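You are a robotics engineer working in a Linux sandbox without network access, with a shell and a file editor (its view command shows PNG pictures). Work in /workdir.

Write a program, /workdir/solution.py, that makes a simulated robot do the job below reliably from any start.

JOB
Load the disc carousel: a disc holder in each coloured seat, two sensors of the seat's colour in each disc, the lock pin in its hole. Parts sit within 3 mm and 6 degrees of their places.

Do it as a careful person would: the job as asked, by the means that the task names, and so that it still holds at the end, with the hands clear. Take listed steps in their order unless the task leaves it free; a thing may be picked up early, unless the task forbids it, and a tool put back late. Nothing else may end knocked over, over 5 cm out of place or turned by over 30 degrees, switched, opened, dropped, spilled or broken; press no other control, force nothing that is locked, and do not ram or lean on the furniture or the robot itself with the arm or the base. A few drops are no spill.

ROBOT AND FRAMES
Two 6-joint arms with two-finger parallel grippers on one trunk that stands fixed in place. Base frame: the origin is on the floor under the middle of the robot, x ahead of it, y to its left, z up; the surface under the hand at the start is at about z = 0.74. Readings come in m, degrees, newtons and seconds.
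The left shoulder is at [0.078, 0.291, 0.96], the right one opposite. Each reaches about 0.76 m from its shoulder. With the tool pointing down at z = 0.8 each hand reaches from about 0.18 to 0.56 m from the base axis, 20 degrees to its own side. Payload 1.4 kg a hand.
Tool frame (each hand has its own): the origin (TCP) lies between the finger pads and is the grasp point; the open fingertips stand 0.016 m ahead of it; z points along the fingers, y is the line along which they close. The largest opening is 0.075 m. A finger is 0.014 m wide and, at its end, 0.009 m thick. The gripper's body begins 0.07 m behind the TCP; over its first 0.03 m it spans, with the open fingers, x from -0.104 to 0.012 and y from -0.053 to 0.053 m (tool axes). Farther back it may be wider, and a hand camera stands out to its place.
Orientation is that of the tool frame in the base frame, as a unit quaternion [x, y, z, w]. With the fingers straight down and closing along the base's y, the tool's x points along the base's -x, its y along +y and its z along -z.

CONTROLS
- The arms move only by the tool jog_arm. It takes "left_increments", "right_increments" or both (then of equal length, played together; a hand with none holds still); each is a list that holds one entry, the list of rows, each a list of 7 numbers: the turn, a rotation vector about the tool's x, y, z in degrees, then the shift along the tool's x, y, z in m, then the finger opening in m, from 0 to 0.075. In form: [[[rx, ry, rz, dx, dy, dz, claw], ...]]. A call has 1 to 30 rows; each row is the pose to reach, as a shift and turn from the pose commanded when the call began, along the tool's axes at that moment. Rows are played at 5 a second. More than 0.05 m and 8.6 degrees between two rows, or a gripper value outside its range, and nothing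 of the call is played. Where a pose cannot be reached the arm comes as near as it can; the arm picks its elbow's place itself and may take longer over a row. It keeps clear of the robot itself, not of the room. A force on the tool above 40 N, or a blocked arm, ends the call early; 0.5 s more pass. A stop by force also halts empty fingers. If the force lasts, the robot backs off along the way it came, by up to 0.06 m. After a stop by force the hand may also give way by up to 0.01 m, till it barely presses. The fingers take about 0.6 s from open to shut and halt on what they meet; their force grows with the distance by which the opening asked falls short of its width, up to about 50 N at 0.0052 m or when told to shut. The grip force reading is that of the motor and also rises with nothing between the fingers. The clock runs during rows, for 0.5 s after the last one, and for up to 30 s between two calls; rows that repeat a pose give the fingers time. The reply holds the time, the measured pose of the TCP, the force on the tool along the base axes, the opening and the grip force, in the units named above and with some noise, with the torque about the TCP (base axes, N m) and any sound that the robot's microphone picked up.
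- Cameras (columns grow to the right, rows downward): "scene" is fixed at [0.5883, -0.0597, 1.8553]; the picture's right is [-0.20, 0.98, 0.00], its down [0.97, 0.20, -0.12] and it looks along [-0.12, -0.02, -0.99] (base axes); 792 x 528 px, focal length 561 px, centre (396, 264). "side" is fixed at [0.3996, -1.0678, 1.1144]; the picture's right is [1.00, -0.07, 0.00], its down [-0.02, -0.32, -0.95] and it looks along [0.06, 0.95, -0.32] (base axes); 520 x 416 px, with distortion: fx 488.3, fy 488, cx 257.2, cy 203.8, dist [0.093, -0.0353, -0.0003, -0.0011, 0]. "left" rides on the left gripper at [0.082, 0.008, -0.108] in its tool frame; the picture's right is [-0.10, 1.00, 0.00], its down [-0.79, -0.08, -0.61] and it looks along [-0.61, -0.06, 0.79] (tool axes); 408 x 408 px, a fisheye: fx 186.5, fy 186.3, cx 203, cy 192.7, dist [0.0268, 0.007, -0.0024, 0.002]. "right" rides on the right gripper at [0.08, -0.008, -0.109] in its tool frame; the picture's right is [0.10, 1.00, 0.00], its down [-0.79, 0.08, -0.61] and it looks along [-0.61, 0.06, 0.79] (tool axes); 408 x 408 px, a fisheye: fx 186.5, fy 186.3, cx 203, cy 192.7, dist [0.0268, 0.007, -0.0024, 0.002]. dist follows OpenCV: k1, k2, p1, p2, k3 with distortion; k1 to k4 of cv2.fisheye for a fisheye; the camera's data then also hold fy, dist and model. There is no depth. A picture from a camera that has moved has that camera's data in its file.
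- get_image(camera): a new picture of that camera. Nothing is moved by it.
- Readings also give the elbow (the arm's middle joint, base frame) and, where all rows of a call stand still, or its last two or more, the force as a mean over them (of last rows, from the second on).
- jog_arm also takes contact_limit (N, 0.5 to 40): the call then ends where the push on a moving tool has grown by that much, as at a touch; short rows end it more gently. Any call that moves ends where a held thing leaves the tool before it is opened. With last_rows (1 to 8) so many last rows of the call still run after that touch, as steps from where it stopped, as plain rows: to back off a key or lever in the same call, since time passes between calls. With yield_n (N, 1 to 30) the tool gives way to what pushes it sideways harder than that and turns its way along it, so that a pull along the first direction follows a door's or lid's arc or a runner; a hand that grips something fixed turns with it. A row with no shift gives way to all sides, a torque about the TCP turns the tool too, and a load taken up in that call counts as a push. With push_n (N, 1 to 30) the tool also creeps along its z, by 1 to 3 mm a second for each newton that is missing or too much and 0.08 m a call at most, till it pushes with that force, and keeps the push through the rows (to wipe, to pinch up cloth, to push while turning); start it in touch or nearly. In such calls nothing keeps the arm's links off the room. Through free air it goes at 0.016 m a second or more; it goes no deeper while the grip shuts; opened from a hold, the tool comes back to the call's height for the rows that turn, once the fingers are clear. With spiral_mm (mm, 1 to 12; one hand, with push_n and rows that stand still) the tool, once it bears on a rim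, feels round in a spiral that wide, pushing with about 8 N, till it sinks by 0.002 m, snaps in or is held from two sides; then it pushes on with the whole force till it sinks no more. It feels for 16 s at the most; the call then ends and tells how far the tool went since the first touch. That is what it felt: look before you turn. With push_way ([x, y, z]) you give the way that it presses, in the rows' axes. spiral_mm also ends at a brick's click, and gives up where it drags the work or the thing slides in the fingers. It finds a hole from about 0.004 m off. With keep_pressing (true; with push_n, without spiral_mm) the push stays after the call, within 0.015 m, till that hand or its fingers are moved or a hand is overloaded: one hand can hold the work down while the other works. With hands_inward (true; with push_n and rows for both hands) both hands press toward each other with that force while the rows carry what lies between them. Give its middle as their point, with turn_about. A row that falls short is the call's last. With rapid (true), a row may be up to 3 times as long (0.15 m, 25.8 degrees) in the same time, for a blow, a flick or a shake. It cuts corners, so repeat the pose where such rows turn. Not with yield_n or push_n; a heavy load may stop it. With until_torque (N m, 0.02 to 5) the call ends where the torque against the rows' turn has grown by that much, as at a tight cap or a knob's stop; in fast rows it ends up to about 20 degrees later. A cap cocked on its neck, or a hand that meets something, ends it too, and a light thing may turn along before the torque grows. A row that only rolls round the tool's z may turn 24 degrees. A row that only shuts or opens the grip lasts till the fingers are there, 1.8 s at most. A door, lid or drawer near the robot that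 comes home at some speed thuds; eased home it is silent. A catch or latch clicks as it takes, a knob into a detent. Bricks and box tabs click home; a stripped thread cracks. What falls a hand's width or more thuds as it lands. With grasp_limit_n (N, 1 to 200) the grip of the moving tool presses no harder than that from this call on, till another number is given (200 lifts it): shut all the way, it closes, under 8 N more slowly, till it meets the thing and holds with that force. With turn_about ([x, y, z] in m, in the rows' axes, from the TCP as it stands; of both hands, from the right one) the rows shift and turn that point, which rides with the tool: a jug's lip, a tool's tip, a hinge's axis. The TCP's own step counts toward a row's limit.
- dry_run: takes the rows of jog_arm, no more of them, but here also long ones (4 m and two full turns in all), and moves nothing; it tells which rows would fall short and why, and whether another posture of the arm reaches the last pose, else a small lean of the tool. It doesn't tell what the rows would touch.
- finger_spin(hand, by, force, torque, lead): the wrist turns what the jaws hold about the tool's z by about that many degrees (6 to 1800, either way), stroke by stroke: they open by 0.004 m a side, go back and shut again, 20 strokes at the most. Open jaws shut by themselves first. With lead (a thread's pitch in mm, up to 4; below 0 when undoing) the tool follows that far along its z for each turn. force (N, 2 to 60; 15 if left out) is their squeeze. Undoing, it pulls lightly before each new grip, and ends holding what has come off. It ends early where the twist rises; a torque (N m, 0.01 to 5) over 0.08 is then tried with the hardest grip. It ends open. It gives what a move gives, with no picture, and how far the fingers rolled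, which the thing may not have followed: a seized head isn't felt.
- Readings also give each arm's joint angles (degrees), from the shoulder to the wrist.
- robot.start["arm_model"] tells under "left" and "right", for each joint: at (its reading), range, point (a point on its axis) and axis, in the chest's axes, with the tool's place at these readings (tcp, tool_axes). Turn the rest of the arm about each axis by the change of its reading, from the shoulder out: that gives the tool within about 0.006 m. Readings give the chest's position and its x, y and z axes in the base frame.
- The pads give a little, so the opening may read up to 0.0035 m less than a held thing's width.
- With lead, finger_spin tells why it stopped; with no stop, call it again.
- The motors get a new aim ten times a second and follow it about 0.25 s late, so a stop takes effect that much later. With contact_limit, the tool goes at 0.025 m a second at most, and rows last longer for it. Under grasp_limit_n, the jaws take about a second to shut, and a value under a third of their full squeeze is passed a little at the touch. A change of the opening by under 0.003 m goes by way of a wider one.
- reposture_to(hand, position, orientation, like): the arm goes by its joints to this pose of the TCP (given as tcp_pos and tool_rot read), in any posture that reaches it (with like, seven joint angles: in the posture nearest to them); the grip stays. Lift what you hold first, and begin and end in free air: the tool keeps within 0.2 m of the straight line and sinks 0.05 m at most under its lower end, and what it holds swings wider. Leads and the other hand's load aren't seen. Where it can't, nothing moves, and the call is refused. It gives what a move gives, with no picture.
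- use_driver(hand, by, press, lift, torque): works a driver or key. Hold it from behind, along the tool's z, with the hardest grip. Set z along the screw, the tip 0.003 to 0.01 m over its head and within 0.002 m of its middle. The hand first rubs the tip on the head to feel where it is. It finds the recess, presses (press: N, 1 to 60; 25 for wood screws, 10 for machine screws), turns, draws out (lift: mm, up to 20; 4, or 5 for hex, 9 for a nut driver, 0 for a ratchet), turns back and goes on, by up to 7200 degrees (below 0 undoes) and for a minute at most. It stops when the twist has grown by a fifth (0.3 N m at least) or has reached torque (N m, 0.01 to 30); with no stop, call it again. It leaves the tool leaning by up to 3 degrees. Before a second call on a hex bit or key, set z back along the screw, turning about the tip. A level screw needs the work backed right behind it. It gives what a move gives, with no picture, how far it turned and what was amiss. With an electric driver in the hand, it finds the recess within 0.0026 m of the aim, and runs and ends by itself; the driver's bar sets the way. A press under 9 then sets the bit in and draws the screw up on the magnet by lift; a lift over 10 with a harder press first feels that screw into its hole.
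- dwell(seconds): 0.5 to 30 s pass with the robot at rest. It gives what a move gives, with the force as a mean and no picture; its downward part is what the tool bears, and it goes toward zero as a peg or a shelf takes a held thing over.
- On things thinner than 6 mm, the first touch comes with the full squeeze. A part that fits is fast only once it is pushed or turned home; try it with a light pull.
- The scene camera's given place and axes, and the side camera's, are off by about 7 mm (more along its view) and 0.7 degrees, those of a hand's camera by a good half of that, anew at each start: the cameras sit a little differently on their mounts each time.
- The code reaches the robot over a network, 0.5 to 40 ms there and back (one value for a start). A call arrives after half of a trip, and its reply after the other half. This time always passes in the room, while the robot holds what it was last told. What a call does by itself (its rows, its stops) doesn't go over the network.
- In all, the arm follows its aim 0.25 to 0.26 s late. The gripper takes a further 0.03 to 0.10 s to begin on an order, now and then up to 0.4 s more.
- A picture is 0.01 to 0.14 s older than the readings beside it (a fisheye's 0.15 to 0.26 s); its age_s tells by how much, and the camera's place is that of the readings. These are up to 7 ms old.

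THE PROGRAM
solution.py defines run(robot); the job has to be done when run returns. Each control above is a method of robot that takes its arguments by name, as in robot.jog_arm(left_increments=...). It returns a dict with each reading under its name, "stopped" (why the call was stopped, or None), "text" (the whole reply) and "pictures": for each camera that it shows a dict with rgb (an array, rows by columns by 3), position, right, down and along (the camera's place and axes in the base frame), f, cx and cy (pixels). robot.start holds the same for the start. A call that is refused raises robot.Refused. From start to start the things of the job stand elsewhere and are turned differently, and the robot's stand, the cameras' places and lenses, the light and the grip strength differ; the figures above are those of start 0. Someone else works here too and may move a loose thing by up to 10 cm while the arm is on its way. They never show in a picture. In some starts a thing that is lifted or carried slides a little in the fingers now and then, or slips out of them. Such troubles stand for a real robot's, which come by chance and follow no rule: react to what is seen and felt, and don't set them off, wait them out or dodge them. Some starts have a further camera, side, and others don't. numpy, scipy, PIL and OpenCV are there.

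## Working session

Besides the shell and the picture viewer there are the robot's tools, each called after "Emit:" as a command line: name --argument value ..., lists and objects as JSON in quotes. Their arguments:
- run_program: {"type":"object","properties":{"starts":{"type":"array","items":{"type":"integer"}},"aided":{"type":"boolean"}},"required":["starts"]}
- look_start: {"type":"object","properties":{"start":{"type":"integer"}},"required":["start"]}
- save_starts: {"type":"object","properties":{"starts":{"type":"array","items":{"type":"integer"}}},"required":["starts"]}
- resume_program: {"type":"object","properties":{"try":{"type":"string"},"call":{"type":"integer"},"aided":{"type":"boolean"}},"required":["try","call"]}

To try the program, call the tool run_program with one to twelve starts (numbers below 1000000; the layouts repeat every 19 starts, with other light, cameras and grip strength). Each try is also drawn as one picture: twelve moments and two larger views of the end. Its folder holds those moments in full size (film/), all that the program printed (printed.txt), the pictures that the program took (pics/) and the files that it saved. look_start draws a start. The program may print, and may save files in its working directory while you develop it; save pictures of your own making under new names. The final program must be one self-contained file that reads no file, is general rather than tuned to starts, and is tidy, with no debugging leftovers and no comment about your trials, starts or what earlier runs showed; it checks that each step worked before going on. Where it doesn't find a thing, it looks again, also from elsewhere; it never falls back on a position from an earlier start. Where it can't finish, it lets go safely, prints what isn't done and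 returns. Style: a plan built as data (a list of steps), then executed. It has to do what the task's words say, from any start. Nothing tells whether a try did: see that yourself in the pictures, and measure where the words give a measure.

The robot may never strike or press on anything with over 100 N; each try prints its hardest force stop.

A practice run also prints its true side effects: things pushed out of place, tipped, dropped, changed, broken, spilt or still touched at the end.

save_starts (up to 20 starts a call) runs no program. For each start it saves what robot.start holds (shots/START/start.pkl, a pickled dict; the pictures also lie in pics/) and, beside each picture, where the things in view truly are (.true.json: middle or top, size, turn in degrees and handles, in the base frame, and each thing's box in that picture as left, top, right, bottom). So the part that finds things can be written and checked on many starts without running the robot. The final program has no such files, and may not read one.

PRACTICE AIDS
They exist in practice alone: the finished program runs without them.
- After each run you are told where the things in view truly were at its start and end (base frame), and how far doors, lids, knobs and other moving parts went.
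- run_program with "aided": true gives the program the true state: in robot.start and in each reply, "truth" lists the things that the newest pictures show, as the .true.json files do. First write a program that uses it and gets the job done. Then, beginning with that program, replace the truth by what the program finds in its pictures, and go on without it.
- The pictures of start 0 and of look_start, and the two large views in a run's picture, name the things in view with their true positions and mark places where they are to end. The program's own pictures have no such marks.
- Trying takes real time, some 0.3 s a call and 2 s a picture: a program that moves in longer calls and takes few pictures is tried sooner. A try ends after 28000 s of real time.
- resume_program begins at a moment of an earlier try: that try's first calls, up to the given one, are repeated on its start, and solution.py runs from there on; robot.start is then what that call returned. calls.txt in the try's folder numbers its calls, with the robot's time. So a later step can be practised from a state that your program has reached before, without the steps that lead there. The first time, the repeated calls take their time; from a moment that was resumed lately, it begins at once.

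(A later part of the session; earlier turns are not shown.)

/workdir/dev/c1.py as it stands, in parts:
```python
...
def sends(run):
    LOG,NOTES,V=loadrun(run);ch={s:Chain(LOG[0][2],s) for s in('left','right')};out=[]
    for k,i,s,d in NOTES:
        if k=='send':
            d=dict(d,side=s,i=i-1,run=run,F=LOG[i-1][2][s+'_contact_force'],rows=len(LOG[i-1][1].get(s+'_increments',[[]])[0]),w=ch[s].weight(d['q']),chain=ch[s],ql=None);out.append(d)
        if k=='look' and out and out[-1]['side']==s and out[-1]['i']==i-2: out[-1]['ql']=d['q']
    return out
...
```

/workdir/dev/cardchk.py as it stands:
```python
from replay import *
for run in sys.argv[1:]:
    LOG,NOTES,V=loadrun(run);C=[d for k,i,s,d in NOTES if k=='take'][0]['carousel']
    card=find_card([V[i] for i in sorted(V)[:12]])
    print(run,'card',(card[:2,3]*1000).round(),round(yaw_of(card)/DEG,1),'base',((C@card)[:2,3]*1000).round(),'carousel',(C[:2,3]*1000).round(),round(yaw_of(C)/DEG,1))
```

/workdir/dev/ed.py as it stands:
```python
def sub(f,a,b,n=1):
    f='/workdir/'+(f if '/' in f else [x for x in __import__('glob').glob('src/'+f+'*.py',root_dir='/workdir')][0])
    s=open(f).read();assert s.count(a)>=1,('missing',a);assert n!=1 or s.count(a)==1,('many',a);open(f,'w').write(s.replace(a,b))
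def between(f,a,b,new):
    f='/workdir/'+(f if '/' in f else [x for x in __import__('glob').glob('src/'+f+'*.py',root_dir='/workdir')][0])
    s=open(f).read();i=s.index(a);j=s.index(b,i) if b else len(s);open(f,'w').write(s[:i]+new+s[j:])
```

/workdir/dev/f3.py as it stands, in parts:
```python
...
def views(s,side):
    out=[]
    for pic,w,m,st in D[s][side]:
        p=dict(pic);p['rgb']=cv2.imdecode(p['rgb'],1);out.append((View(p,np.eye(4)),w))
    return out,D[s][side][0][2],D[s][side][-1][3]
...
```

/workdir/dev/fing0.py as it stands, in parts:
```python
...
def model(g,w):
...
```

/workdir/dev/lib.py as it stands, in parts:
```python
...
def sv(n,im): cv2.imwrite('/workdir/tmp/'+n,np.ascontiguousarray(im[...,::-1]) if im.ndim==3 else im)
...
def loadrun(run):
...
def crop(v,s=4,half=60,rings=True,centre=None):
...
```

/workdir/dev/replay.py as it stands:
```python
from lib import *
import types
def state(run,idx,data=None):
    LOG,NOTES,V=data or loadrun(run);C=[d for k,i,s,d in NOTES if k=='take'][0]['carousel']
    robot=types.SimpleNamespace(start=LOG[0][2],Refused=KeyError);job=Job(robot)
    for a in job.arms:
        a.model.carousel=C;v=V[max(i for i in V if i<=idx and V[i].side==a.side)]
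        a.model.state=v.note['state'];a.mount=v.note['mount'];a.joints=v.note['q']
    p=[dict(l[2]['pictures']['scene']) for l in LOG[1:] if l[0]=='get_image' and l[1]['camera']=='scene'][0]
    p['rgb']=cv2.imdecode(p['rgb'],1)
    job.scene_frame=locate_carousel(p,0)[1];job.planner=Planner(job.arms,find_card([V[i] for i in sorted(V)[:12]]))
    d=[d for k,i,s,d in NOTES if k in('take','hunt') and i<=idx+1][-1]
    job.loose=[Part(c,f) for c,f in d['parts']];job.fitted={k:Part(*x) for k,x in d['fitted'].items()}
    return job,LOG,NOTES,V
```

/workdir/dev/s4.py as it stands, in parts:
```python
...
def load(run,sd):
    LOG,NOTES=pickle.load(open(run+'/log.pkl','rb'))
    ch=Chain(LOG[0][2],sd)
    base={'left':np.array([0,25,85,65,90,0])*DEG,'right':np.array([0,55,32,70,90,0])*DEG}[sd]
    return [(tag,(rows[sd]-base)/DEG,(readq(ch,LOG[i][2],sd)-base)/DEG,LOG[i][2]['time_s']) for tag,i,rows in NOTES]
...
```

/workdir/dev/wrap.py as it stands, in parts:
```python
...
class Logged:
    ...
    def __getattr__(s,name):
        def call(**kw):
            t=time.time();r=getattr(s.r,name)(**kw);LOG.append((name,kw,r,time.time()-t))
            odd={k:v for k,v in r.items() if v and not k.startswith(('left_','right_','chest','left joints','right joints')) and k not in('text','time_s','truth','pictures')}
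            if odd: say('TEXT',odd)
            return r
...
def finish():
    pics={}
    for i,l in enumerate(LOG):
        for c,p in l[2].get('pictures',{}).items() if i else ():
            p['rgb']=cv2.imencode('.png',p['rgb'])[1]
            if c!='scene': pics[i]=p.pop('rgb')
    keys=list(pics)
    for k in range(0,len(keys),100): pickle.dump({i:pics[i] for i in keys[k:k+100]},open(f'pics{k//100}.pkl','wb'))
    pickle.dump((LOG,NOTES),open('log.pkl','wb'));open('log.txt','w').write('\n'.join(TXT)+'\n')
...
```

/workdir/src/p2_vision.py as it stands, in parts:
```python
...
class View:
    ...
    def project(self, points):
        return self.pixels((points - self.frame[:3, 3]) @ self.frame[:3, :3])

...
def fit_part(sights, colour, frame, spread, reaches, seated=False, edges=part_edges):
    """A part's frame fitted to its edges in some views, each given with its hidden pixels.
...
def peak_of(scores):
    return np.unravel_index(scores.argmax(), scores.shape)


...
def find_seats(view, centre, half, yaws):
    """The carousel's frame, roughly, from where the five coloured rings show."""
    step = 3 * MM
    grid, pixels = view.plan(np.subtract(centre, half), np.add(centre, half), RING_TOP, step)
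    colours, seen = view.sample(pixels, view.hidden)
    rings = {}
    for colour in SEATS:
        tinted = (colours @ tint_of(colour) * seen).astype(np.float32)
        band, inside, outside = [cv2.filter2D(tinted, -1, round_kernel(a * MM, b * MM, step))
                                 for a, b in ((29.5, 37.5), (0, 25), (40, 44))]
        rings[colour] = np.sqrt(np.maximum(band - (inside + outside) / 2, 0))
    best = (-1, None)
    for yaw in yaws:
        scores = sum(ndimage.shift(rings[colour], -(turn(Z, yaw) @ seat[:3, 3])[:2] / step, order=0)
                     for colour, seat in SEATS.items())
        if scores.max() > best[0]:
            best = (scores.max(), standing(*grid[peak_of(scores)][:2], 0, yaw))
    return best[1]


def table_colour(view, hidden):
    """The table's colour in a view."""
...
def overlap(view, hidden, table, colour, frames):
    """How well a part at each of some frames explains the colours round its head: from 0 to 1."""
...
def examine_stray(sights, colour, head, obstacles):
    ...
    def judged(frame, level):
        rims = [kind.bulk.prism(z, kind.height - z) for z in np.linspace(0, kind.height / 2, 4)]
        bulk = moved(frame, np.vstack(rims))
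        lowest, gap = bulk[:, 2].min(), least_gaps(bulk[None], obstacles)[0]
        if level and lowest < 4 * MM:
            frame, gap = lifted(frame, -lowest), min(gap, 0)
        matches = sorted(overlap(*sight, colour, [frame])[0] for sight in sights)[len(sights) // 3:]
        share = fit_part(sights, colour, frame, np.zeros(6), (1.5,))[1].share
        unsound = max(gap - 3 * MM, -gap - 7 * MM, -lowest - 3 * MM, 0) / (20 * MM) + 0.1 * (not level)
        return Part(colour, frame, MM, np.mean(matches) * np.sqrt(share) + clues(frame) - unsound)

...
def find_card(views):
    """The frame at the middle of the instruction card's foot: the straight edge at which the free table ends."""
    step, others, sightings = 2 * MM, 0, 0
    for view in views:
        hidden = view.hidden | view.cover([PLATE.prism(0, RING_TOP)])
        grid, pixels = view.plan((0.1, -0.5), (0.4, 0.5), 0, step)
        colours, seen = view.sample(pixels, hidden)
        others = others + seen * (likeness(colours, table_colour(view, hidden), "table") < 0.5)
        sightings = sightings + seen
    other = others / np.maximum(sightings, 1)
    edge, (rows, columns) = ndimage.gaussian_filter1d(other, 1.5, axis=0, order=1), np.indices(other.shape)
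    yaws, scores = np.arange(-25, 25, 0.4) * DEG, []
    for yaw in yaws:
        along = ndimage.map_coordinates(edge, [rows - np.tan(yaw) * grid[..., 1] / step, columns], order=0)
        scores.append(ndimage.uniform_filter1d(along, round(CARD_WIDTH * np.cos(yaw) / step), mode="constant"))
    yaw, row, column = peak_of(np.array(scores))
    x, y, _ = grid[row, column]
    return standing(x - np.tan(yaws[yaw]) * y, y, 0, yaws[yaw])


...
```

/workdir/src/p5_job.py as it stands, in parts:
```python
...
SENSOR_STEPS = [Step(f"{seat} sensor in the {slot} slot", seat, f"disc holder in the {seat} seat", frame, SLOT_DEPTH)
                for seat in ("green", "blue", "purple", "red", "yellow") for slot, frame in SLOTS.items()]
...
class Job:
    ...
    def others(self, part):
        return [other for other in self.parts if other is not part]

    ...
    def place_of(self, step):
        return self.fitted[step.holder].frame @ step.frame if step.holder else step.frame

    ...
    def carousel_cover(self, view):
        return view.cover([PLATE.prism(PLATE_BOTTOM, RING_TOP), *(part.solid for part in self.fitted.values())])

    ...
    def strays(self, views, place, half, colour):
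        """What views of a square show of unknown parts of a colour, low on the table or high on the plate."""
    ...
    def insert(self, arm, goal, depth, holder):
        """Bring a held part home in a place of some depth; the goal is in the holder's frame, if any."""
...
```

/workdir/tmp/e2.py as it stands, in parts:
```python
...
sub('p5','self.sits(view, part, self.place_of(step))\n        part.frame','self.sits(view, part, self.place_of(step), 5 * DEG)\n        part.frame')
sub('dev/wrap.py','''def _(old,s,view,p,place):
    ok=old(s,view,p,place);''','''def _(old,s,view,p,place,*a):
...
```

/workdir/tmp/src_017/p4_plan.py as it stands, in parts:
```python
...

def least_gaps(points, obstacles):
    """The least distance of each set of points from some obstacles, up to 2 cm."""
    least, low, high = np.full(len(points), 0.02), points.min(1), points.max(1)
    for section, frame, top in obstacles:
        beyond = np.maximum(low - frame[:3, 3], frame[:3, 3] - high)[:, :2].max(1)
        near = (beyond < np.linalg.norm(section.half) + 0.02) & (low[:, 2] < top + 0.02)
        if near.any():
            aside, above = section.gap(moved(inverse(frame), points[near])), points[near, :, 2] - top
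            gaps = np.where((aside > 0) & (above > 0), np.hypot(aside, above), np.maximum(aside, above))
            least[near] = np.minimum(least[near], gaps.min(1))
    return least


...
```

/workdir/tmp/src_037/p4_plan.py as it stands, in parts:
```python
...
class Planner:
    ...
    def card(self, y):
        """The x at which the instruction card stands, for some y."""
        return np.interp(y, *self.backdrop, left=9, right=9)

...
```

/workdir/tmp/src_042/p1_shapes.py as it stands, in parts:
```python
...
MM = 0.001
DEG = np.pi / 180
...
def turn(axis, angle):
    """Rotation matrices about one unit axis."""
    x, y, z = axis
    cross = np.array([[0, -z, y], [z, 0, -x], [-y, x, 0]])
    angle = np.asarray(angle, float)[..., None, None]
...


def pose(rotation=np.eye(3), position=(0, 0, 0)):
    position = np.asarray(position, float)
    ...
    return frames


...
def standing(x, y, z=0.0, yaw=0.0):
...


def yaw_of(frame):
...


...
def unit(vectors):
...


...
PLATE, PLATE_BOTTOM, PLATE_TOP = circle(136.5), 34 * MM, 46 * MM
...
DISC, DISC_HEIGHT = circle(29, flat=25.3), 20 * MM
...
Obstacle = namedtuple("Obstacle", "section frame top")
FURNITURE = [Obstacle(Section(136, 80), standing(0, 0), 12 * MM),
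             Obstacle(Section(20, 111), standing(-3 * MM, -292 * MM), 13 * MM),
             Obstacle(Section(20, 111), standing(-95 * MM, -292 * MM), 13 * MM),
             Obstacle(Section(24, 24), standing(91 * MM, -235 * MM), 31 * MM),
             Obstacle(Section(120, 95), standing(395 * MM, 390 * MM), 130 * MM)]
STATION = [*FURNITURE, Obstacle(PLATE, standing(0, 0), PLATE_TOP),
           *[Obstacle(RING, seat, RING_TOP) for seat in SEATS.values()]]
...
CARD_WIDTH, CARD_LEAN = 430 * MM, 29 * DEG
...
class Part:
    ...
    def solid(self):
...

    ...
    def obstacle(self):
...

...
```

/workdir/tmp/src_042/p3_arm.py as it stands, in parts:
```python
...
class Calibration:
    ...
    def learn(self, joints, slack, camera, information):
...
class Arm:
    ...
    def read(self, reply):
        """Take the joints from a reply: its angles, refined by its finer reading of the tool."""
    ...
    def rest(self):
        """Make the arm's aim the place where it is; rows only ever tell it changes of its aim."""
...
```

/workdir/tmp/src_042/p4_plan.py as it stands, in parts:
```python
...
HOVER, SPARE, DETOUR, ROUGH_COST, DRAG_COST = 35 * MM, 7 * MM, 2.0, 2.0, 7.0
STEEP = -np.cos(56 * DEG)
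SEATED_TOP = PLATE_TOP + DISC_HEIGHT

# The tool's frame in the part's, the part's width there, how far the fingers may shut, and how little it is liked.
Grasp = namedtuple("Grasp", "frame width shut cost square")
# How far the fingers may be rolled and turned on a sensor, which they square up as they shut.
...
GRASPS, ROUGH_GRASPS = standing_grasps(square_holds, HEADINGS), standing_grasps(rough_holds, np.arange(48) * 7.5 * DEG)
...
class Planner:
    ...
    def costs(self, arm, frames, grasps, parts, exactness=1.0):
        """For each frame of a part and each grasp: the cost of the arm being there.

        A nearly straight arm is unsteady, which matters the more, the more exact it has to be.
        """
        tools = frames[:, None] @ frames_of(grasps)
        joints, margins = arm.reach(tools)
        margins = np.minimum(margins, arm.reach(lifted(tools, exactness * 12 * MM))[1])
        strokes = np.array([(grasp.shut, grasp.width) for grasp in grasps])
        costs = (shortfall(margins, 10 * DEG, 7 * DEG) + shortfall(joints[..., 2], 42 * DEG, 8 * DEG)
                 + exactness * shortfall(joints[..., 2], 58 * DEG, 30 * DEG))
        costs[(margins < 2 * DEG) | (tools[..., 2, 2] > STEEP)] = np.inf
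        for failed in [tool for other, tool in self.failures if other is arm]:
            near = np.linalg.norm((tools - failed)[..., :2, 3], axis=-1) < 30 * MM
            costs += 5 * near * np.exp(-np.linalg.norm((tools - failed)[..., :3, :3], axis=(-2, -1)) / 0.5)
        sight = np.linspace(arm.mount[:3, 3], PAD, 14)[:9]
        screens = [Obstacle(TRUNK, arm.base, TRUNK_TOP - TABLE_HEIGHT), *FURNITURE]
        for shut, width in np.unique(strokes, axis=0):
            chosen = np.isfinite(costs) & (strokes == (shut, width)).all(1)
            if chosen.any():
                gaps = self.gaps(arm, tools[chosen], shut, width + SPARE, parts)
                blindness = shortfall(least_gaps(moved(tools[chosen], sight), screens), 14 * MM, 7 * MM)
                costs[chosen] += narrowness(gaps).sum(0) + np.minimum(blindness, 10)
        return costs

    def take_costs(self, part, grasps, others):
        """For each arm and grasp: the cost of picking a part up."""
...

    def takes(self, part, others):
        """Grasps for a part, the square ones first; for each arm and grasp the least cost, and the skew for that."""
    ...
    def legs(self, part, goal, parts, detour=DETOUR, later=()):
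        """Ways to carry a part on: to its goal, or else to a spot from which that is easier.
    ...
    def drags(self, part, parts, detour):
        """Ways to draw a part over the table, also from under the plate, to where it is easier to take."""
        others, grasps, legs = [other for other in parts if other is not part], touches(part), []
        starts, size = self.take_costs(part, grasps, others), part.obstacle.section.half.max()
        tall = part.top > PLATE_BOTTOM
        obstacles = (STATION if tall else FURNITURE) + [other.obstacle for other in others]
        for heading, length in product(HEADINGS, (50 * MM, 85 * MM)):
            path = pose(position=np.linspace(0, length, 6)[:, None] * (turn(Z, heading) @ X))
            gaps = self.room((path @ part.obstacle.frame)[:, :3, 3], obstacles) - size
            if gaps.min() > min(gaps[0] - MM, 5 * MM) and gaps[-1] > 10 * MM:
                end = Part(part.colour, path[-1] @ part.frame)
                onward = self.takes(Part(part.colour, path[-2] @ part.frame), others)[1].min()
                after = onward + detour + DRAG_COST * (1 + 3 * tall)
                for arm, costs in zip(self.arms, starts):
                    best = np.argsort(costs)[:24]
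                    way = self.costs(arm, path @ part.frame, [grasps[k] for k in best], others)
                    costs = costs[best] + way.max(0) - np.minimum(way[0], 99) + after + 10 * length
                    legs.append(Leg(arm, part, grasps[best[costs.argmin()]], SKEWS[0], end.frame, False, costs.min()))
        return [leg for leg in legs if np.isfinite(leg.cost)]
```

View /workdir/tmp/a.png

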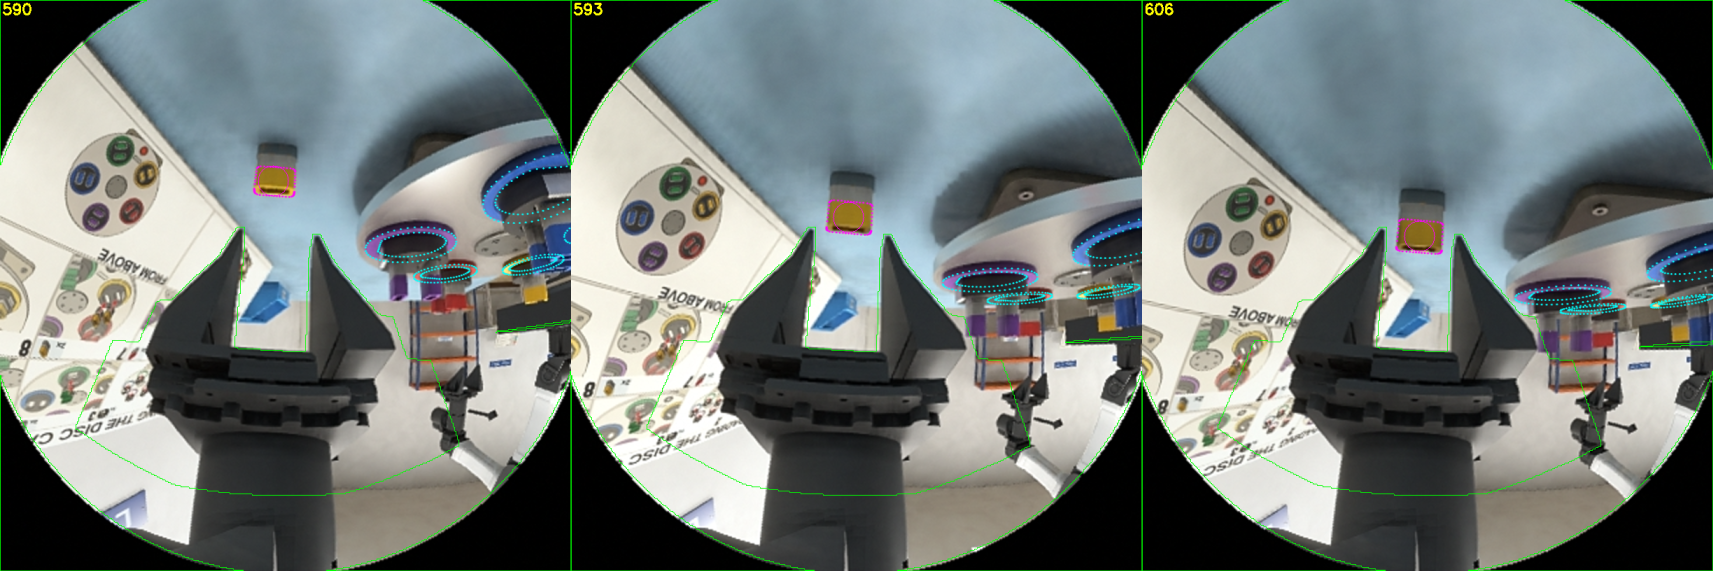

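```bash
cd /workdir && cp -r src tmp/src_045 && cat > tmp/e.py <<'E'
import sys;sys.path.insert(0,'dev')
from ed import *
sub('p4','''            chosen = np.isfinite(costs) & (strokes == (shut, width)).all(1)
            if chosen.any():
                gaps = self.gaps(arm, tools[chosen], shut, width + SPARE, parts)
''','''            places = np.argwhere(np.isfinite(costs) & (strokes == (shut, width)).all(1))
            for first in range(0, len(places), BATCH):
                chosen = tuple(places[first:first + BATCH].T)
                gaps = self.gaps(arm, tools[chosen], shut, width + SPARE, parts)
''')
sub('p4','''SEATED_TOP = PLATE_TOP + DISC_HEIGHT
''','''SEATED_TOP = PLATE_TOP + DISC_HEIGHT
# So many tool frames are checked at a time, to spare memory.
BATCH = 300
''')
sub('p2','''    yaws, scores = np.arange(-25, 25, 0.4) * DEG, []
    for yaw in yaws:
        along = ndimage.map_coordinates(edge, [rows - np.tan(yaw) * grid[..., 1] / step, columns], order=0)
        scores.append(ndimage.uniform_filter1d(along, round(CARD_WIDTH * np.cos(yaw) / step), mode="constant"))
    yaw, row, column = peak_of(np.array(scores))
    x, y, _ = grid[row, column]
    return standing(x - np.tan(yaws[yaw]) * y, y, 0, yaws[yaw])
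''','''    best = (-1, None)
    for yaw in np.arange(-25, 25, 0.4) * DEG:
        along = ndimage.map_coordinates(edge, [rows - np.tan(yaw) * grid[..., 1] / step, columns], order=0)
        scores = ndimage.uniform_filter1d(along, round(CARD_WIDTH * np.cos(yaw) / step), mode="constant")
        if scores.max() > best[0]:
            x, y, _ = grid[peak_of(scores)]
            best = (scores.max(), standing(x - np.tan(yaw) * y, y, 0, yaw))
    return best[1]
''')
E
python3 tmp/e.py && OMP_NUM_THREADS=1 python3 dev/mem.py 045_134; OMP_NUM_THREADS=1 python3 dev/cardchk.py 045_135 045_134 045_124
```

```text
python 12
libs 78
module 89 90
state peak MB 15 s 0.7
card peak MB 12 s 0.3
locate peak MB 14 s 0.4
stock peak MB 35 s 1.3
legs orange peak MB 28 s 2.8
legs red peak MB 8 s 0.1
legs purple peak MB 6 s 0.1
legs red peak MB 8 s 0.1
legs green peak MB 18 s 0.1
legs purple peak MB 11 s 0.6
legs blue peak MB 8 s 0.1
legs black peak MB 5 s 0.1
legs black peak MB 6 s 0.1
legs black peak MB 6 s 0.2
legs yellow peak MB 17 s 0.2
legs black peak MB 11 s 0.5
legs yellow peak MB 17 s 0.2
legs black peak MB 9 s 0.2
legs green peak MB 36 s 3.1
legs blue peak MB 8 s 0.1
drags peak MB 12 s 2.8
strays peak MB 21 s 4.5
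045_135 card [264.  -6.] -1.0 base [694. -32.] carousel [430. -25.] -0.2
045_134 card [263. -22.] 7.0 base [636. -38.] carousel [373. -15.] -0.1
045_124 card [244. -40.] 2.2 base [ 628. -105.] carousel [384. -66.] 0.2
```

```bash
cd /workdir && cat > dev/same.py <<'E'
from replay import *
old={}
for f in sorted(glob.glob('/workdir/tmp/src_045/p[0-9]*.py')): exec(compile(open(f).read(),f,'exec'),old)
for run in sys.argv[1:]:
    data=loadrun(run);takes=[i for k,i,s,d in data[1] if k=='take']
    job,*_=state(None,takes[0],data);P=old['Planner'](job.arms,job.planner.card);worst=0
    for part in job.loose:
        g=GRASPS[part.kind]+ROUGH_GRASPS[part.kind][::3]
        a=job.planner.take_costs(part,g,job.others(part));b=P.take_costs(part,g,job.others(part))
        f=np.isfinite(a)&np.isfinite(b);worst=max(worst,np.abs(a[f]-b[f]).max(initial=0),(np.isfinite(a)!=np.isfinite(b)).sum())
    print(run,worst)
E
OMP_NUM_THREADS=1 python3 dev/same.py 045_134 045_132 045_124; for s in 124 134 132; do echo == $s; grep -nE -B9 -A8 "TROUBLE" runs/045_start$s/log.txt | grep -vE "refit" | cut -c1-190 | head -60; done
```

```text
045_134 0.08182697065762934
045_132 0
045_124 1.790928169436711
== 124
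253- 290   line z [58.3] miss [-0.2 -0.0 -1.7] F [0.6, -2.3, 0.6]
254- 292   look l True 32 0.84 tip moved [-0.5 0.8 0.1] q [67, 64, 48, 48, 75, -39]
256- 293   settle True 1 [-0.7 0.6 -1.6] -> [0.4 0.1 -0.2][0.1 0.1 0.1]
257- 294   line z [43.2] miss [0.3 -0.9 -0.5] F [1.6, -3.1, 1.1]
258- 294   settle True 0 [0.3 -0.9 -0.5] -> [0.3 -0.9 -0.5][0.0 0.1 0.0]
259- 296   look l False 23 0.74 tip moved [0.6 -0.5 0.4] q [67, 65, 49, 45, 76, -37]
261: 296 TROUBLE the part isn't where it was
262- 303   look r True 165 1.03 tip moved [-0.2 0.3 0.1] q [25, 18, 102, 62, 89, 0]
263- 307   look r True 94 0.98 tip moved [0.1 -0.1 0.1] q [15, 13, 108, 58, 91, -39]
264- 311   look r True 162 1.03 tip moved [0.3 0.1 0.2] q [33, 13, 108, 58, 88, 39]
265- 311  RECOGNISE green sensor in the outer slot False [0.0 0.0 0.0][0.0 0.0 0.0] 0 147
266- 311   stray gre[-106.8 -137.6 29.0]70/0.72
267- 311   stray gre[-106.8 -137.6 29.0]-110/0.72
268- 315   look r True 126 1.01 tip moved [-1.2 0.1 0.1] q [24, 29, 91, 75, 90, 0]
269- 319   look r True 87 1.0 tip moved [0.2 -0.1 0.0] q [16, 22, 100, 68, 97, -35]
--
350- 392   line z [58.3] miss [-1.2 -1.0 -1.0] F [-4.4, -3.1, 0.2]
351- 394   look r True 36 0.86 tip moved [-0.4 0.2 -2.6] q [37, 75, 27, 56, 96, 18]
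353- 398   settle True 4 [-0.7 -0.9 -3.5] -> [0.1 -0.5 -1.8][-0.0 0.5 -0.0]
354- 399   line z [43.1] miss [-0.1 -0.5 -1.6] F [6.6, 5.5, -1.4]
355- 407   settle False 8 [-0.1 -0.5 -1.7] -> [0.1 0.2 4.3][0.1 0.1 0.2]
356- 409   look r True 35 0.97 tip moved [2.9 2.2 7.1] q [37, 73, 32, 52, 96, 19]
358: 409 TROUBLE the hand doesn't get down to the part
359- 412  TAKE left blu[143.5 113.8 28.9]18/0.93  tilt 33 w [25.1] pad [0.0 0.0 34.3] skew [0. 0.] cost 4.9 last True
360- 417   look l True 39 0.81 tip moved [-0.4 -1.6 -0.6] q [35, 48, 72, 35, 116, 48]
362- 418   line z [57.4] miss [0.4 -0.0 0.5] F [0.6, -0.7, 1.6]
363- 420   look l False 10 0.83 tip moved [0.1 0.9 0.5] q [34, 50, 76, 29, 116, 47]
365- 421   settle True 1 [0.9 1.4 1.4] -> [-1.1 0.4 0.5][-0.1 0.6 0.2]
366- 422   line z [42.3] miss [1.4 -0.5 1.1] F [-0.6, -0.5, 1.2]
== 134
37-  86   press [5.1 0.0] moved [0.3 0.3 -0.3] F [0.9, -0.3, 3.2]
38-  88   look l True 148 1.0 tip moved [0.2 -0.2 0.5] q [46, 61, 53, 64, 99, -104]
40-  89   grip [68.0 68.4] 0.0
41-  90   line z [111.2] miss [-1.6 1.6 -3.1] F [-5.3, 6.0, -2.0]
42-  92   look l True 199 0.82 tip moved [-0.1 0.2 0.2] q [46, 60, 48, 71, 99, -104]
44-  92   sits black off [0.3 -1.1 0.0][0.0 0.0 -0.0]
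45-  92   rise [1.8]
46:  92 TROUBLE the part doesn't sit in its place
47- 100   look r True 156 0.83 tip moved [-0.6 0.8 -0.9] q [36, 59, 34, 65, 92, -2]
48- 104   look r True 321 0.9 tip moved [-0.1 -0.7 -0.1] q [32, 59, 35, 67, 94, -44]
49- 108   look r True 190 0.78 tip moved [-0.1 -0.4 0.3] q [39, 59, 34, 68, 91, 40]
50- 108  RECOGNISE disc holder in the purple seat True [0.3 -0.9 0.4][-0.5 -0.1 -0.0] 278 288
51- 108  HUNT [89.6 0.2 108.3] ['black'] found []
52- 108 STEP disc holder in the red seat loose 15
53- 111  TAKE left bla[40.2 412.9 10.8]-10/0.93  tilt 0 w [58.0] pad [0.0 0.0 18.0] skew [0. 0.] cost 3.8 last True
54- 115   look l True 94 1.0 tip moved [-0.0 -0.1 0.3] q [-11, 39, 90, 50, 92, -20]
--
110- 166   grip [68.0 67.6] 0.1
111- 167   line z [112.7] miss [-1.1 1.2 -1.0] F [-0.9, 0.2, -1.5]
112- 169   look l True 171 0.81 tip moved [0.2 0.1 -0.4] q [51, 42, 79, 67, 94, -13]
114- 169   sits black off [0.4 -0.4 0.0][0.0 0.0 0.8]
115- 169   rise [0.4]
116- 169 STEP disc holder in the green seat loose 13
117- 169  TAKE left bla[168.2 140.1 10.8]24/0.85  tilt 16 w [58.0] pad [0.0 0.0 22.6] skew [0. 0.] cost 4.5 last True
118- 173   look l True 27 0.79 tip moved [-0.1 1.6 -0.8] q [21, 60, 49, 56, 100, 30]
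119: 173 TROUBLE the part isn't where it was
120- 173  TAKE left bla[115.9 176.7 10.8]24/0.88  tilt 0 w [58.0] pad [0.0 0.0 18.0] skew [0. 0.] cost 3.8 last True
121- 177   look l True 50 1.0 tip moved [0.5 0.6 -0.1] q [16, 59, 55, 66, 92, 40]
123- 178   line z [43.0] miss [0.6 -0.0 -0.5] F [2.8, -0.3, 0.9]
124- 180   look l True 33 0.8 tip moved [-0.6 -0.8 -0.0] q [15, 62, 58, 61, 91, 40]
126- 180   settle True 0 [0.3 -1.3 -0.6] -> [0.3 -1.3 -0.6][0.0 0.0 -0.2]
127- 181   line z [28.0] miss [-0.1 -0.3 -1.3] F [1.5, -0.9, 0.8]
== 132
627- 656   line z [44.2] miss [1.2 0.0 -0.1] F [-0.1, -0.7, 2.5]
628- 657   settle True 1 [1.2 -0.0 -0.1] -> [-0.5 -0.4 1.1][0.0 0.8 -0.0]
629- 659   look r True 106 0.98 tip moved [-0.1 0.1 -0.0] q [4, 18, 142, 34, 80, 34]
631- 660   grip [0.0 25.4] 58.0
632- 660   held off [-0.5 -0.3 -1.1][-0.3 0.6 0.0]
633- 661   line z [80.3] miss [-0.8 0.0 -0.5] F [-0.5, 0.5, -1.9]
634- 661  DOWN yel[-75.0 180.0 29.0]-90/0.00 tilt -16
635- 662 TEXT {'stopped': 'stopped in row 20 (right hand): the held thing left the tool; the commanded pose is now the measured one', 'stopped in row 20 (right hand)': 'the held thing left t
636: 663 TROUBLE the right arm was stopped: stopped in row 20 (right hand): the held thing left the tool; the commanded pose is now the measured one
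637- 667   look r True 197 0.97 tip moved [-0.1 0.3 0.4] q [30, 22, 96, 62, 89, 0]
638- 671   look r True 158 0.94 tip moved [-0.1 0.6 -0.4] q [23, 21, 97, 61, 90, -40]
639- 675   look r True 170 0.98 tip moved [0.6 -1.0 0.2] q [38, 21, 97, 61, 89, 40]
640- 675   stray yel_[-81.7 -0.5 55.2][-1.0, 0.0, 0.0]/0.84
641- 675  HUNT [-78.9 -39.8 192.5] ['yellow'] found ['yel_[-81.7 -0.5 55.2][-1.0, 0.0, 0.0]/0.84']
642- 675  TAKE right yel_[-81.7 -0.5 55.2][-1.0, 0.0, 0.0]/0.84  tilt 30 w [36.0] pad [-10.4 -6.0 18.0] skew [0. 0.] cost 10.9 last False
643- 679   look r True 130 0.96 tip moved [-0.0 -0.3 -0.8] q [26, 11, 121, 52, 59, -97]
```

```bash
cd /workdir && sed -n 798,806p runs/044_start123/calls.txt; sed -n 705,712p runs/044_start123/log.txt | cut -c1-150; cat > tmp/e.py <<'E'
s=open('dev/wrap.py').read()
s=s.replace('''t=time.time();r=getattr(s.r,name)(**kw);LOG.append((name,kw,r,time.time()-t))
''','''t=time.time();r=getattr(s.r,name)(**kw);kept=dict(r,pictures={c:dict(p,rgb=cv2.imencode('.png',p['rgb'])[1]) for c,p in r.get('pictures',{}).items()});LOG.append((name,kw,kept,time.time()-t))
''')
s=s.replace('''            p['rgb']=cv2.imencode('.png',p['rgb'])[1]
''','')
s=s.replace("k not in('text','time_s','truth','pictures')","k not in('text','time_s','truth','pictures','stops so far')")
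open('dev/wrap.py','w').write(s)
E
python3 tmp/e.py; cat > dev/resume.py <<'E'


import types
def restore(robot,run,idx):
    L,N=pickle.load(open(f'/workdir/runs/{run}/log.pkl','rb'))
    job=Job(types.SimpleNamespace(start=L[0][2]));job.robot=robot
    C=[d for k,i,s,d in N if k=='take'][0]['carousel']
    for a in job.arms:
        a.robot=robot;a.model.carousel=C
        looks=[d for k,i,s,d in N if k=='look' and s==a.side and i<=idx+1];sends=[d for k,i,s,d in N if k=='send' and s==a.side and i<=idx+1]
        for d in looks:
            if d['located']:
                noise=np.linalg.inv(d['fit'][1]+np.eye(6))+np.diag(a.model.SCATTER**2)
                a.model.views.append((d['q'],d['slack'],d['frame'],np.linalg.inv(np.linalg.cholesky(noise))));last=d
        a.model.views.pop();a.model.state=looks[-1]['state'];a.model.learn(last['q'],last['slack'],last['frame'],last['fit'][1])
        a.mount=looks[-1]['mount'];a.joints=sends[-1]['q'];a.slack=sends[-1]['slack'];a.opening=sends[-1]['opening'];a.read(robot.start);a.command=a.joints;a.rest()
    d=[d for k,i,s,d in N if k=='hunt' and i>idx][0]
    job.loose=[Part(c,f,MM,0.8) for c,f in d['parts']];job.fitted={k:Part(*x) for k,x in d['fitted'].items()}
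    return job
E
cat > dev/cardchk2.py <<'E'
from replay import *
LOG,NOTES,V=loadrun(sys.argv[1]);card=find_card([V[i] for i in sorted(V)[:12]]);print(card[:2,3],yaw_of(card))
E
OMP_NUM_THREADS=1 python3 dev/cardchk2.py 044_123
```

```text
798 1159.9 s jog_arm
799 1165.6 s jog_arm
800 1166.3 s reposture_to
801 1170.7 s jog_arm
802 1171.5 s reposture_to
803 1172.4 s jog_arm
804 1172.5 s get_image
805 1176.5 s jog_arm
806 1177.3 s reposture_to
 797   held off [0.2 -0.1 -0.6][-0.1 -0.1 -0.0]
 798   line z [78.8] miss [-3.4 -1.3 -8.8] F [0.6, 1.5, -3.2]
 798  DOWN yel[-120.0 -135.0 29.0]-90/0.00 tilt 33
 799 TEXT {'stopped': 'stopped in row 26 (right hand): the held thing left the tool; the commanded pose is now the measured one', 'stopped in row 26 (
 800 TROUBLE the right arm was stopped: stopped in row 26 (right hand): the held thing left the tool; the commanded pose is now the measured one
 804   look r True 188 1.03 tip moved [1.4 0.2 -0.1] q [23, 53, 45, 82, 92, -1]
 808   look r True 114 1.03 tip moved [-0.0 0.9 0.4] q [18, 52, 48, 82, 93, -42]
 812   look r True 201 1.01 tip moved [0.7 -0.7 -0.1] q [28, 52, 47, 83, 92, 41]
[0.214 0.1  ] -0.17802358370342253
```

```bash
cd /workdir && cat > dev/zz.py <<'E'
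from lib import *
V=loadrun(sys.argv[1])[2];P=np.array(list(map(float,sys.argv[2:5])))*MM;ims=[]
for i in map(int,sys.argv[5:]):
    v=V[i];im=crop(v,8,24,centre=v.project(P[None])[0])[0].copy();cv2.putText(im,f'{i} {(v.frame[:3,3]*1000).round()}',(3,20),0,0.6,(255,0,255),2);ims.append(im)
ims+=[ims[0]*0]*(-len(ims)%4)
sv('a.png',np.vstack([np.hstack(ims[i:i+4]) for i in range(0,len(ims),4)]))
E
OMP_NUM_THREADS=1 python3 dev/zz.py 044_123 -98 -86 12 804 808 847 851 855 859 863 820
```

```text
(no output)
```

View /workdir/tmp/a.png

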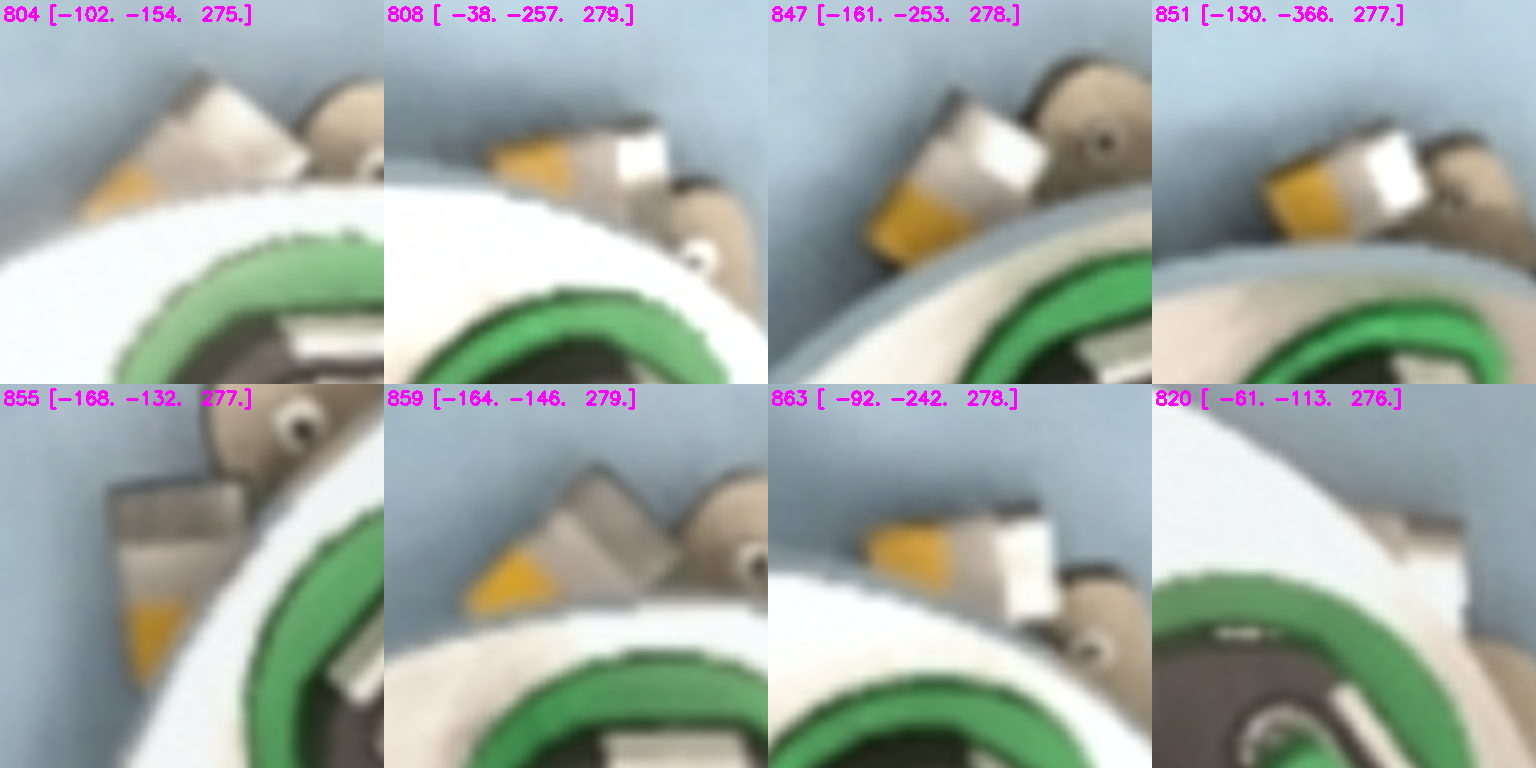

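```bash
cd /workdir && cat > dev/up1.py <<'E'
from replay import *
job,LOG,NOTES,V=state('044_123',812)
P=np.array([-.09,-.088,.01])
far=[i for i in V if i>800 and 0.13<np.linalg.norm(V[i].frame[:2,3]-P[:2])<0.42 and unit(V[i].frame[:2,3]-P[:2])@unit(P[:2])>0.55]
for i in sorted(far): print(i,(V[i].frame[:3,3]*1000).round())
for idx in ((847,851,855),(847,851,808),(847,851),(847,851,863,808)):
    vs=[V[i] for i in idx]
    for v in vs: v.located=True
    ps=list(job.strays(vs,P,0.04,'yellow'))
    for p in ps: print(idx,(p.head*1000).round(1),p.frame[2,:3].round(2),p.frame[:3,2].round(2),round(p.match,2))
# guessed pose
best=None
vs=[V[i] for i in (847,851,855,859,863,808)]
sights=[]
for v in vs:
    c=job.carousel_cover(v);sights.append((v,v.hidden|c,table_colour(v,v.hidden|c)))
for yaw in (0,15,30,-15):
  for roll in (-25,0,25):
    R=turn(Z,yaw*DEG)@turn(X,roll*DEG)@turn(Y,90*DEG);F=pose(R,np.array([-.098,-.086,.010])-R@(0.018*Z))
    F,fit=fit_part(sights,'yellow',F,[4*MM]*3+[10*DEG]*3,(5,4,3,2,1.5),edges=all_edges)
    p=Part('yellow',F);print(yaw,roll,(p.solid.mean(0)*1000).round(1),F[2,:3].round(2),F[:3,2].round(2),fit.matched,fit.seen,np.round([overlap(*s,'yellow',[F])[0] for s in sights],2))
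    if best is None or fit.matched>best[0]: best=(fit.matched,p)
p=best[1];job.loose.append(p);print('on table',p.on_table,p.solid[:,2].min(),p.top)
pickle.dump(p.frame,open('tmp/p123.pkl','wb'))
goal=job.place_of(SENSOR_STEPS[-1])
for l in job.planner.legs(p,goal,job.parts): print('leg',l.arm.side,l.cost)
for l in job.planner.drags(p,job.parts,2): print('drag',l.arm.side,round(l.cost,1),((l.goal-p.frame)[:2,3]*1000).round())
E
OMP_NUM_THREADS=1 python3 dev/up1.py
```

```text
847 [-161. -253.  278.]
851 [-130. -366.  277.]
863 [ -92. -242.  278.]
917 [-161. -462.  277.]
925 [ -86. -365.  277.]
1028 [-163. -252.  277.]
1032 [-130. -366.  279.]
1044 [ -93. -241.  280.]
1098 [-161. -462.  278.]
1106 [ -87. -366.  276.]
1200 [-164. -254.  277.]
1204 [-130. -365.  278.]
1216 [ -88. -234.  279.]
1270 [-161. -463.  277.]
1278 [ -87. -366.  276.]
1403 [-163. -253.  278.]
1407 [-129. -365.  278.]
1419 [ -92. -240.  280.]
1473 [-161. -462.  278.]
1481 [ -87. -366.  280.]
1579 [-164. -253.  277.]
1583 [-129. -366.  278.]
1595 [ -90. -241.  280.]
1649 [-159. -462.  277.]
1657 [ -87. -365.  279.]
(847, 851, 855) [-88.4 -90.7  14. ] [0. 1. 0.] [ 0.99 -0.1   0.  ] 0.15
(847, 851, 855) [ -90.9 -104.2   31.2] [ 0.38  0.71 -0.59] [-0.72  0.36 -0.59] 0.14
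(847, 851, 855) [-88.8 -91.8  14. ] [-0.  1.  0.] [ 0.41 -0.91  0.  ] -0.16
(847, 851, 855) [ -95.2 -116.    37.2] [ 0.43  0.73 -0.53] [-0.08 -0.84 -0.53] 0.05
(847, 851, 855) [ -94.1 -103.9   23.5] [ 0.  1. -0.] [ 0.71 -0.71 -0.  ] 0.32
(847, 851, 808) [-88.5 -92.4  14. ] [-0.  1.  0.] [ 0.99 -0.13  0.  ] 0.32
(847, 851, 808) [-88.5 -92.   14. ] [-0.  1. -0.] [ 0.99 -0.12 -0.  ] 0.29
(847, 851, 808) [ -92.1 -103.7   33.9] [-0.  1.  0.] [ 0.88 -0.48  0.  ] 0.37
(847, 851, 808) [ -97.4 -109.8   29.5] [ 1. -0.  0.] [ 0.72 -0.7   0.  ] 0.24
(847, 851) [-88.5 -92.2  14. ] [ 0.  1. -0.] [ 0.99 -0.12 -0.  ] 0.33
(847, 851) [-88.3 -92.5  14. ] [ 0.  1. -0.] [ 0.99 -0.16 -0.  ] 0.37
(847, 851) [ -93.8 -115.8   42.9] [-0.  1. -0.] [ 0.39 -0.92 -0.  ] 0.39
(847, 851) [ -98.  -119.4   42. ] [ 0.41  0.71 -0.57] [-0.3  -0.76 -0.57] 0.11
(847, 851) [ -93.6 -112.2   34.8] [-0.  1. -0.] [ 0.81 -0.58 -0.  ] 0.3
(847, 851) [-125.5  -75.3   36.5] [0. 0. 1.] [ 0. -0.  1.] 0.16
(847, 851, 863, 808) [-88.2 -91.8  14. ] [0. 1. 0.] [ 0.99 -0.14  0.  ] 0.26
(847, 851, 863, 808) [-88.3 -92.8  14. ] [0. 1. 0.] [ 0.99 -0.15  0.  ] 0.33
(847, 851, 863, 808) [-88.1 -91.8  14. ] [ 0.  1. -0.] [ 0.99 -0.14 -0.  ] 0.26
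(847, 851, 863, 808) [ -93.6 -103.6   23. ] [-0.  1. -0.] [ 0.73 -0.68 -0.  ] 0.34
0 -25 [-98.7 -85.3   7. ] [-0.94 -0.32 -0.05] [ 0.99 -0.13 -0.05] 294 380 [0.82 0.73 0.46 0.5  0.68 0.57]
0 0 [-98.6 -85.    8.8] [-1.   -0.08 -0.05] [ 0.99 -0.14 -0.05] 275 366 [0.79 0.76 0.42 0.48 0.64 0.54]
0 25 [-98.7 -86.   12. ] [-0.91  0.41 -0.04] [ 0.99 -0.12 -0.04] 243 344 [0.73 0.75 0.43 0.48 0.59 0.5 ]
15 -25 [-98.7 -85.4   6.9] [-0.94 -0.33 -0.05] [ 0.99 -0.13 -0.05] 293 382 [0.82 0.73 0.45 0.5  0.68 0.56]
15 0 [-98.7 -85.1   8.8] [-1.   -0.08 -0.05] [ 0.99 -0.13 -0.05] 278 370 [0.79 0.76 0.41 0.47 0.64 0.54]
15 25 [-98.8 -85.9  11.9] [-0.91  0.4  -0.05] [ 0.99 -0.1  -0.05] 235 344 [0.73 0.76 0.41 0.46 0.59 0.49]
30 -25 [-98.8 -85.5   6.9] [-0.94 -0.34 -0.04] [ 0.99 -0.12 -0.04] 293 386 [0.82 0.73 0.45 0.51 0.68 0.56]
30 0 [-98.7 -85.2   8.8] [-0.99 -0.09 -0.05] [ 0.99 -0.12 -0.05] 263 367 [0.79 0.76 0.41 0.47 0.64 0.54]
30 25 [-99.5 -86.6  12.4] [-0.89  0.45 -0.05] [ 1.   -0.05 -0.05] 188 310 [0.74 0.77 0.44 0.47 0.6  0.52]
-15 -25 [-98.7 -85.3   7. ] [-0.95 -0.32 -0.05] [ 0.99 -0.14 -0.05] 295 381 [0.82 0.73 0.46 0.51 0.68 0.57]
-15 0 [-98.5 -85.    8.7] [-1.   -0.08 -0.05] [ 0.99 -0.14 -0.05] 277 365 [0.79 0.76 0.43 0.48 0.64 0.53]
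-15 25 [-98.6 -85.9  11.9] [-0.91  0.41 -0.03] [ 0.99 -0.13 -0.03] 240 339 [0.74 0.75 0.43 0.48 0.6  0.5 ]
on table True -0.0027623623822053047 0.016781048599359215
```

```bash
cd /workdir && cat > tmp/e.py <<'E'
import sys;sys.path.insert(0,'dev')
from ed import *
sub('p1','''STATION = [*FURNITURE, Obstacle(PLATE, standing(0, 0), PLATE_TOP),''','''STATION = [*FURNITURE, Obstacle(PLATE, standing(0, 0, PLATE_BOTTOM), PLATE_TOP),''')
sub('p1','''def least_gaps(points, obstacles):''','''def met_by(top, obstacles):
    """The obstacles that a part with its top at some height doesn't pass under."""
    return [obstacle for obstacle in obstacles if obstacle.frame[2, 3] < max(top, PLATE_BOTTOM - MM)]


def least_gaps(points, obstacles):''')
sub('p2','least_gaps(bulk[None], obstacles)[0]','least_gaps(bulk[None], met_by(bulk[:, 2].max(), obstacles))[0]')
sub('p4','''        tall = part.top > PLATE_BOTTOM
        obstacles = (STATION if tall else FURNITURE) + [other.obstacle for other in others]
''','''        tall, obstacles = part.top > PLATE_BOTTOM, met_by(part.top, STATION + [other.obstacle for other in others])
''')
E
python3 tmp/e.py; grep -n "def touches" -A14 src/p4_plan.py | head -5; OMP_NUM_THREADS=1 python3 dev/up1.py | grep -v "^[0-9]* \[" | head -24
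```

```text
82:def touches(part):
83-    """Ways to set a corner of the shut fingertips on top of a part, best into a slot."""
84-    top, tips = np.r_[part.solid.mean(0)[:2], part.top], finger_points(FINGER_ROOM[:1], 0).reshape(-1, 3)
85-    points = [(top, 2)] + [(top + 0.65 * part.kind.head.half.max() * way, 3) for way in turn(Z, HEADINGS[::3]) @ X]
86-    if part.kind is DISC_KIND and part.upright:
(847, 851, 855) [-88.7 -91.8  16.6] [-0.29  0.96  0.06] [ 0.99 -0.12  0.06] 0.73
(847, 851, 855) [-89.2 -93.3  19.5] [0. 1. 0.] [ 0.44 -0.9   0.  ] 0.57
(847, 851, 855) [-87.6 -87.3  10.2] [-1.  0.  0.] [ 0.99 -0.15  0.  ] 0.82
(847, 851, 855) [ -95.2 -116.    37.2] [ 0.43  0.73 -0.53] [-0.08 -0.84 -0.53] 0.05
(847, 851, 855) [ -94.1 -103.9   23.5] [ 0.  1. -0.] [ 0.71 -0.71 -0.  ] 0.32
(847, 851, 808) [-88.5 -92.4  14. ] [-0.  1.  0.] [ 0.99 -0.13  0.  ] 0.83
(847, 851, 808) [-88.5 -92.   14. ] [-0.  1. -0.] [ 0.99 -0.12 -0.  ] 0.81
(847, 851, 808) [ -92.1 -103.7   33.9] [-0.  1.  0.] [ 0.88 -0.48  0.  ] 0.37
(847, 851, 808) [ -97.4 -109.8   29.5] [ 1. -0.  0.] [ 0.72 -0.7   0.  ] 0.24
(847, 851) [-88.2 -91.8  14. ] [ 0.  1. -0.] [ 0.99 -0.16 -0.  ] 0.85
(847, 851) [-88.3 -92.5  14. ] [ 0.  1. -0.] [ 0.99 -0.16 -0.  ] 0.88
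(847, 851) [ -93.8 -115.8   42.9] [-0.  1. -0.] [ 0.39 -0.92 -0.  ] 0.39
(847, 851) [ -98.  -119.4   42. ] [ 0.41  0.71 -0.57] [-0.3  -0.76 -0.57] 0.11
(847, 851) [ -93.6 -112.2   34.8] [-0.  1. -0.] [ 0.81 -0.58 -0.  ] 0.3
(847, 851) [-125.5  -75.3   36.5] [0. 0. 1.] [ 0. -0.  1.] 0.16
(847, 851, 863, 808) [-88.2 -91.8  14. ] [0. 1. 0.] [ 0.99 -0.14  0.  ] 0.8
(847, 851, 863, 808) [-88.3 -92.8  14. ] [0. 1. 0.] [ 0.99 -0.15  0.  ] 0.82
(847, 851, 863, 808) [-88.1 -91.8  14. ] [ 0.  1. -0.] [ 0.99 -0.14 -0.  ] 0.8
(847, 851, 863, 808) [ -93.6 -103.6   23. ] [-0.  1. -0.] [ 0.73 -0.68 -0.  ] 0.34
0 -25 [-98.7 -85.3   7. ] [-0.94 -0.32 -0.05] [ 0.99 -0.13 -0.05] 294 380 [0.82 0.73 0.46 0.5  0.68 0.57]
0 0 [-98.6 -85.    8.8] [-1.   -0.08 -0.05] [ 0.99 -0.14 -0.05] 275 366 [0.79 0.76 0.42 0.48 0.64 0.54]
0 25 [-98.7 -86.   12. ] [-0.91  0.41 -0.04] [ 0.99 -0.12 -0.04] 243 344 [0.73 0.75 0.43 0.48 0.59 0.5 ]
15 -25 [-98.7 -85.4   6.9] [-0.94 -0.33 -0.05] [ 0.99 -0.13 -0.05] 293 382 [0.82 0.73 0.45 0.5  0.68 0.56]
15 0 [-98.7 -85.1   8.8] [-1.   -0.08 -0.05] [ 0.99 -0.13 -0.05] 278 370 [0.79 0.76 0.41 0.47 0.64 0.54]
```

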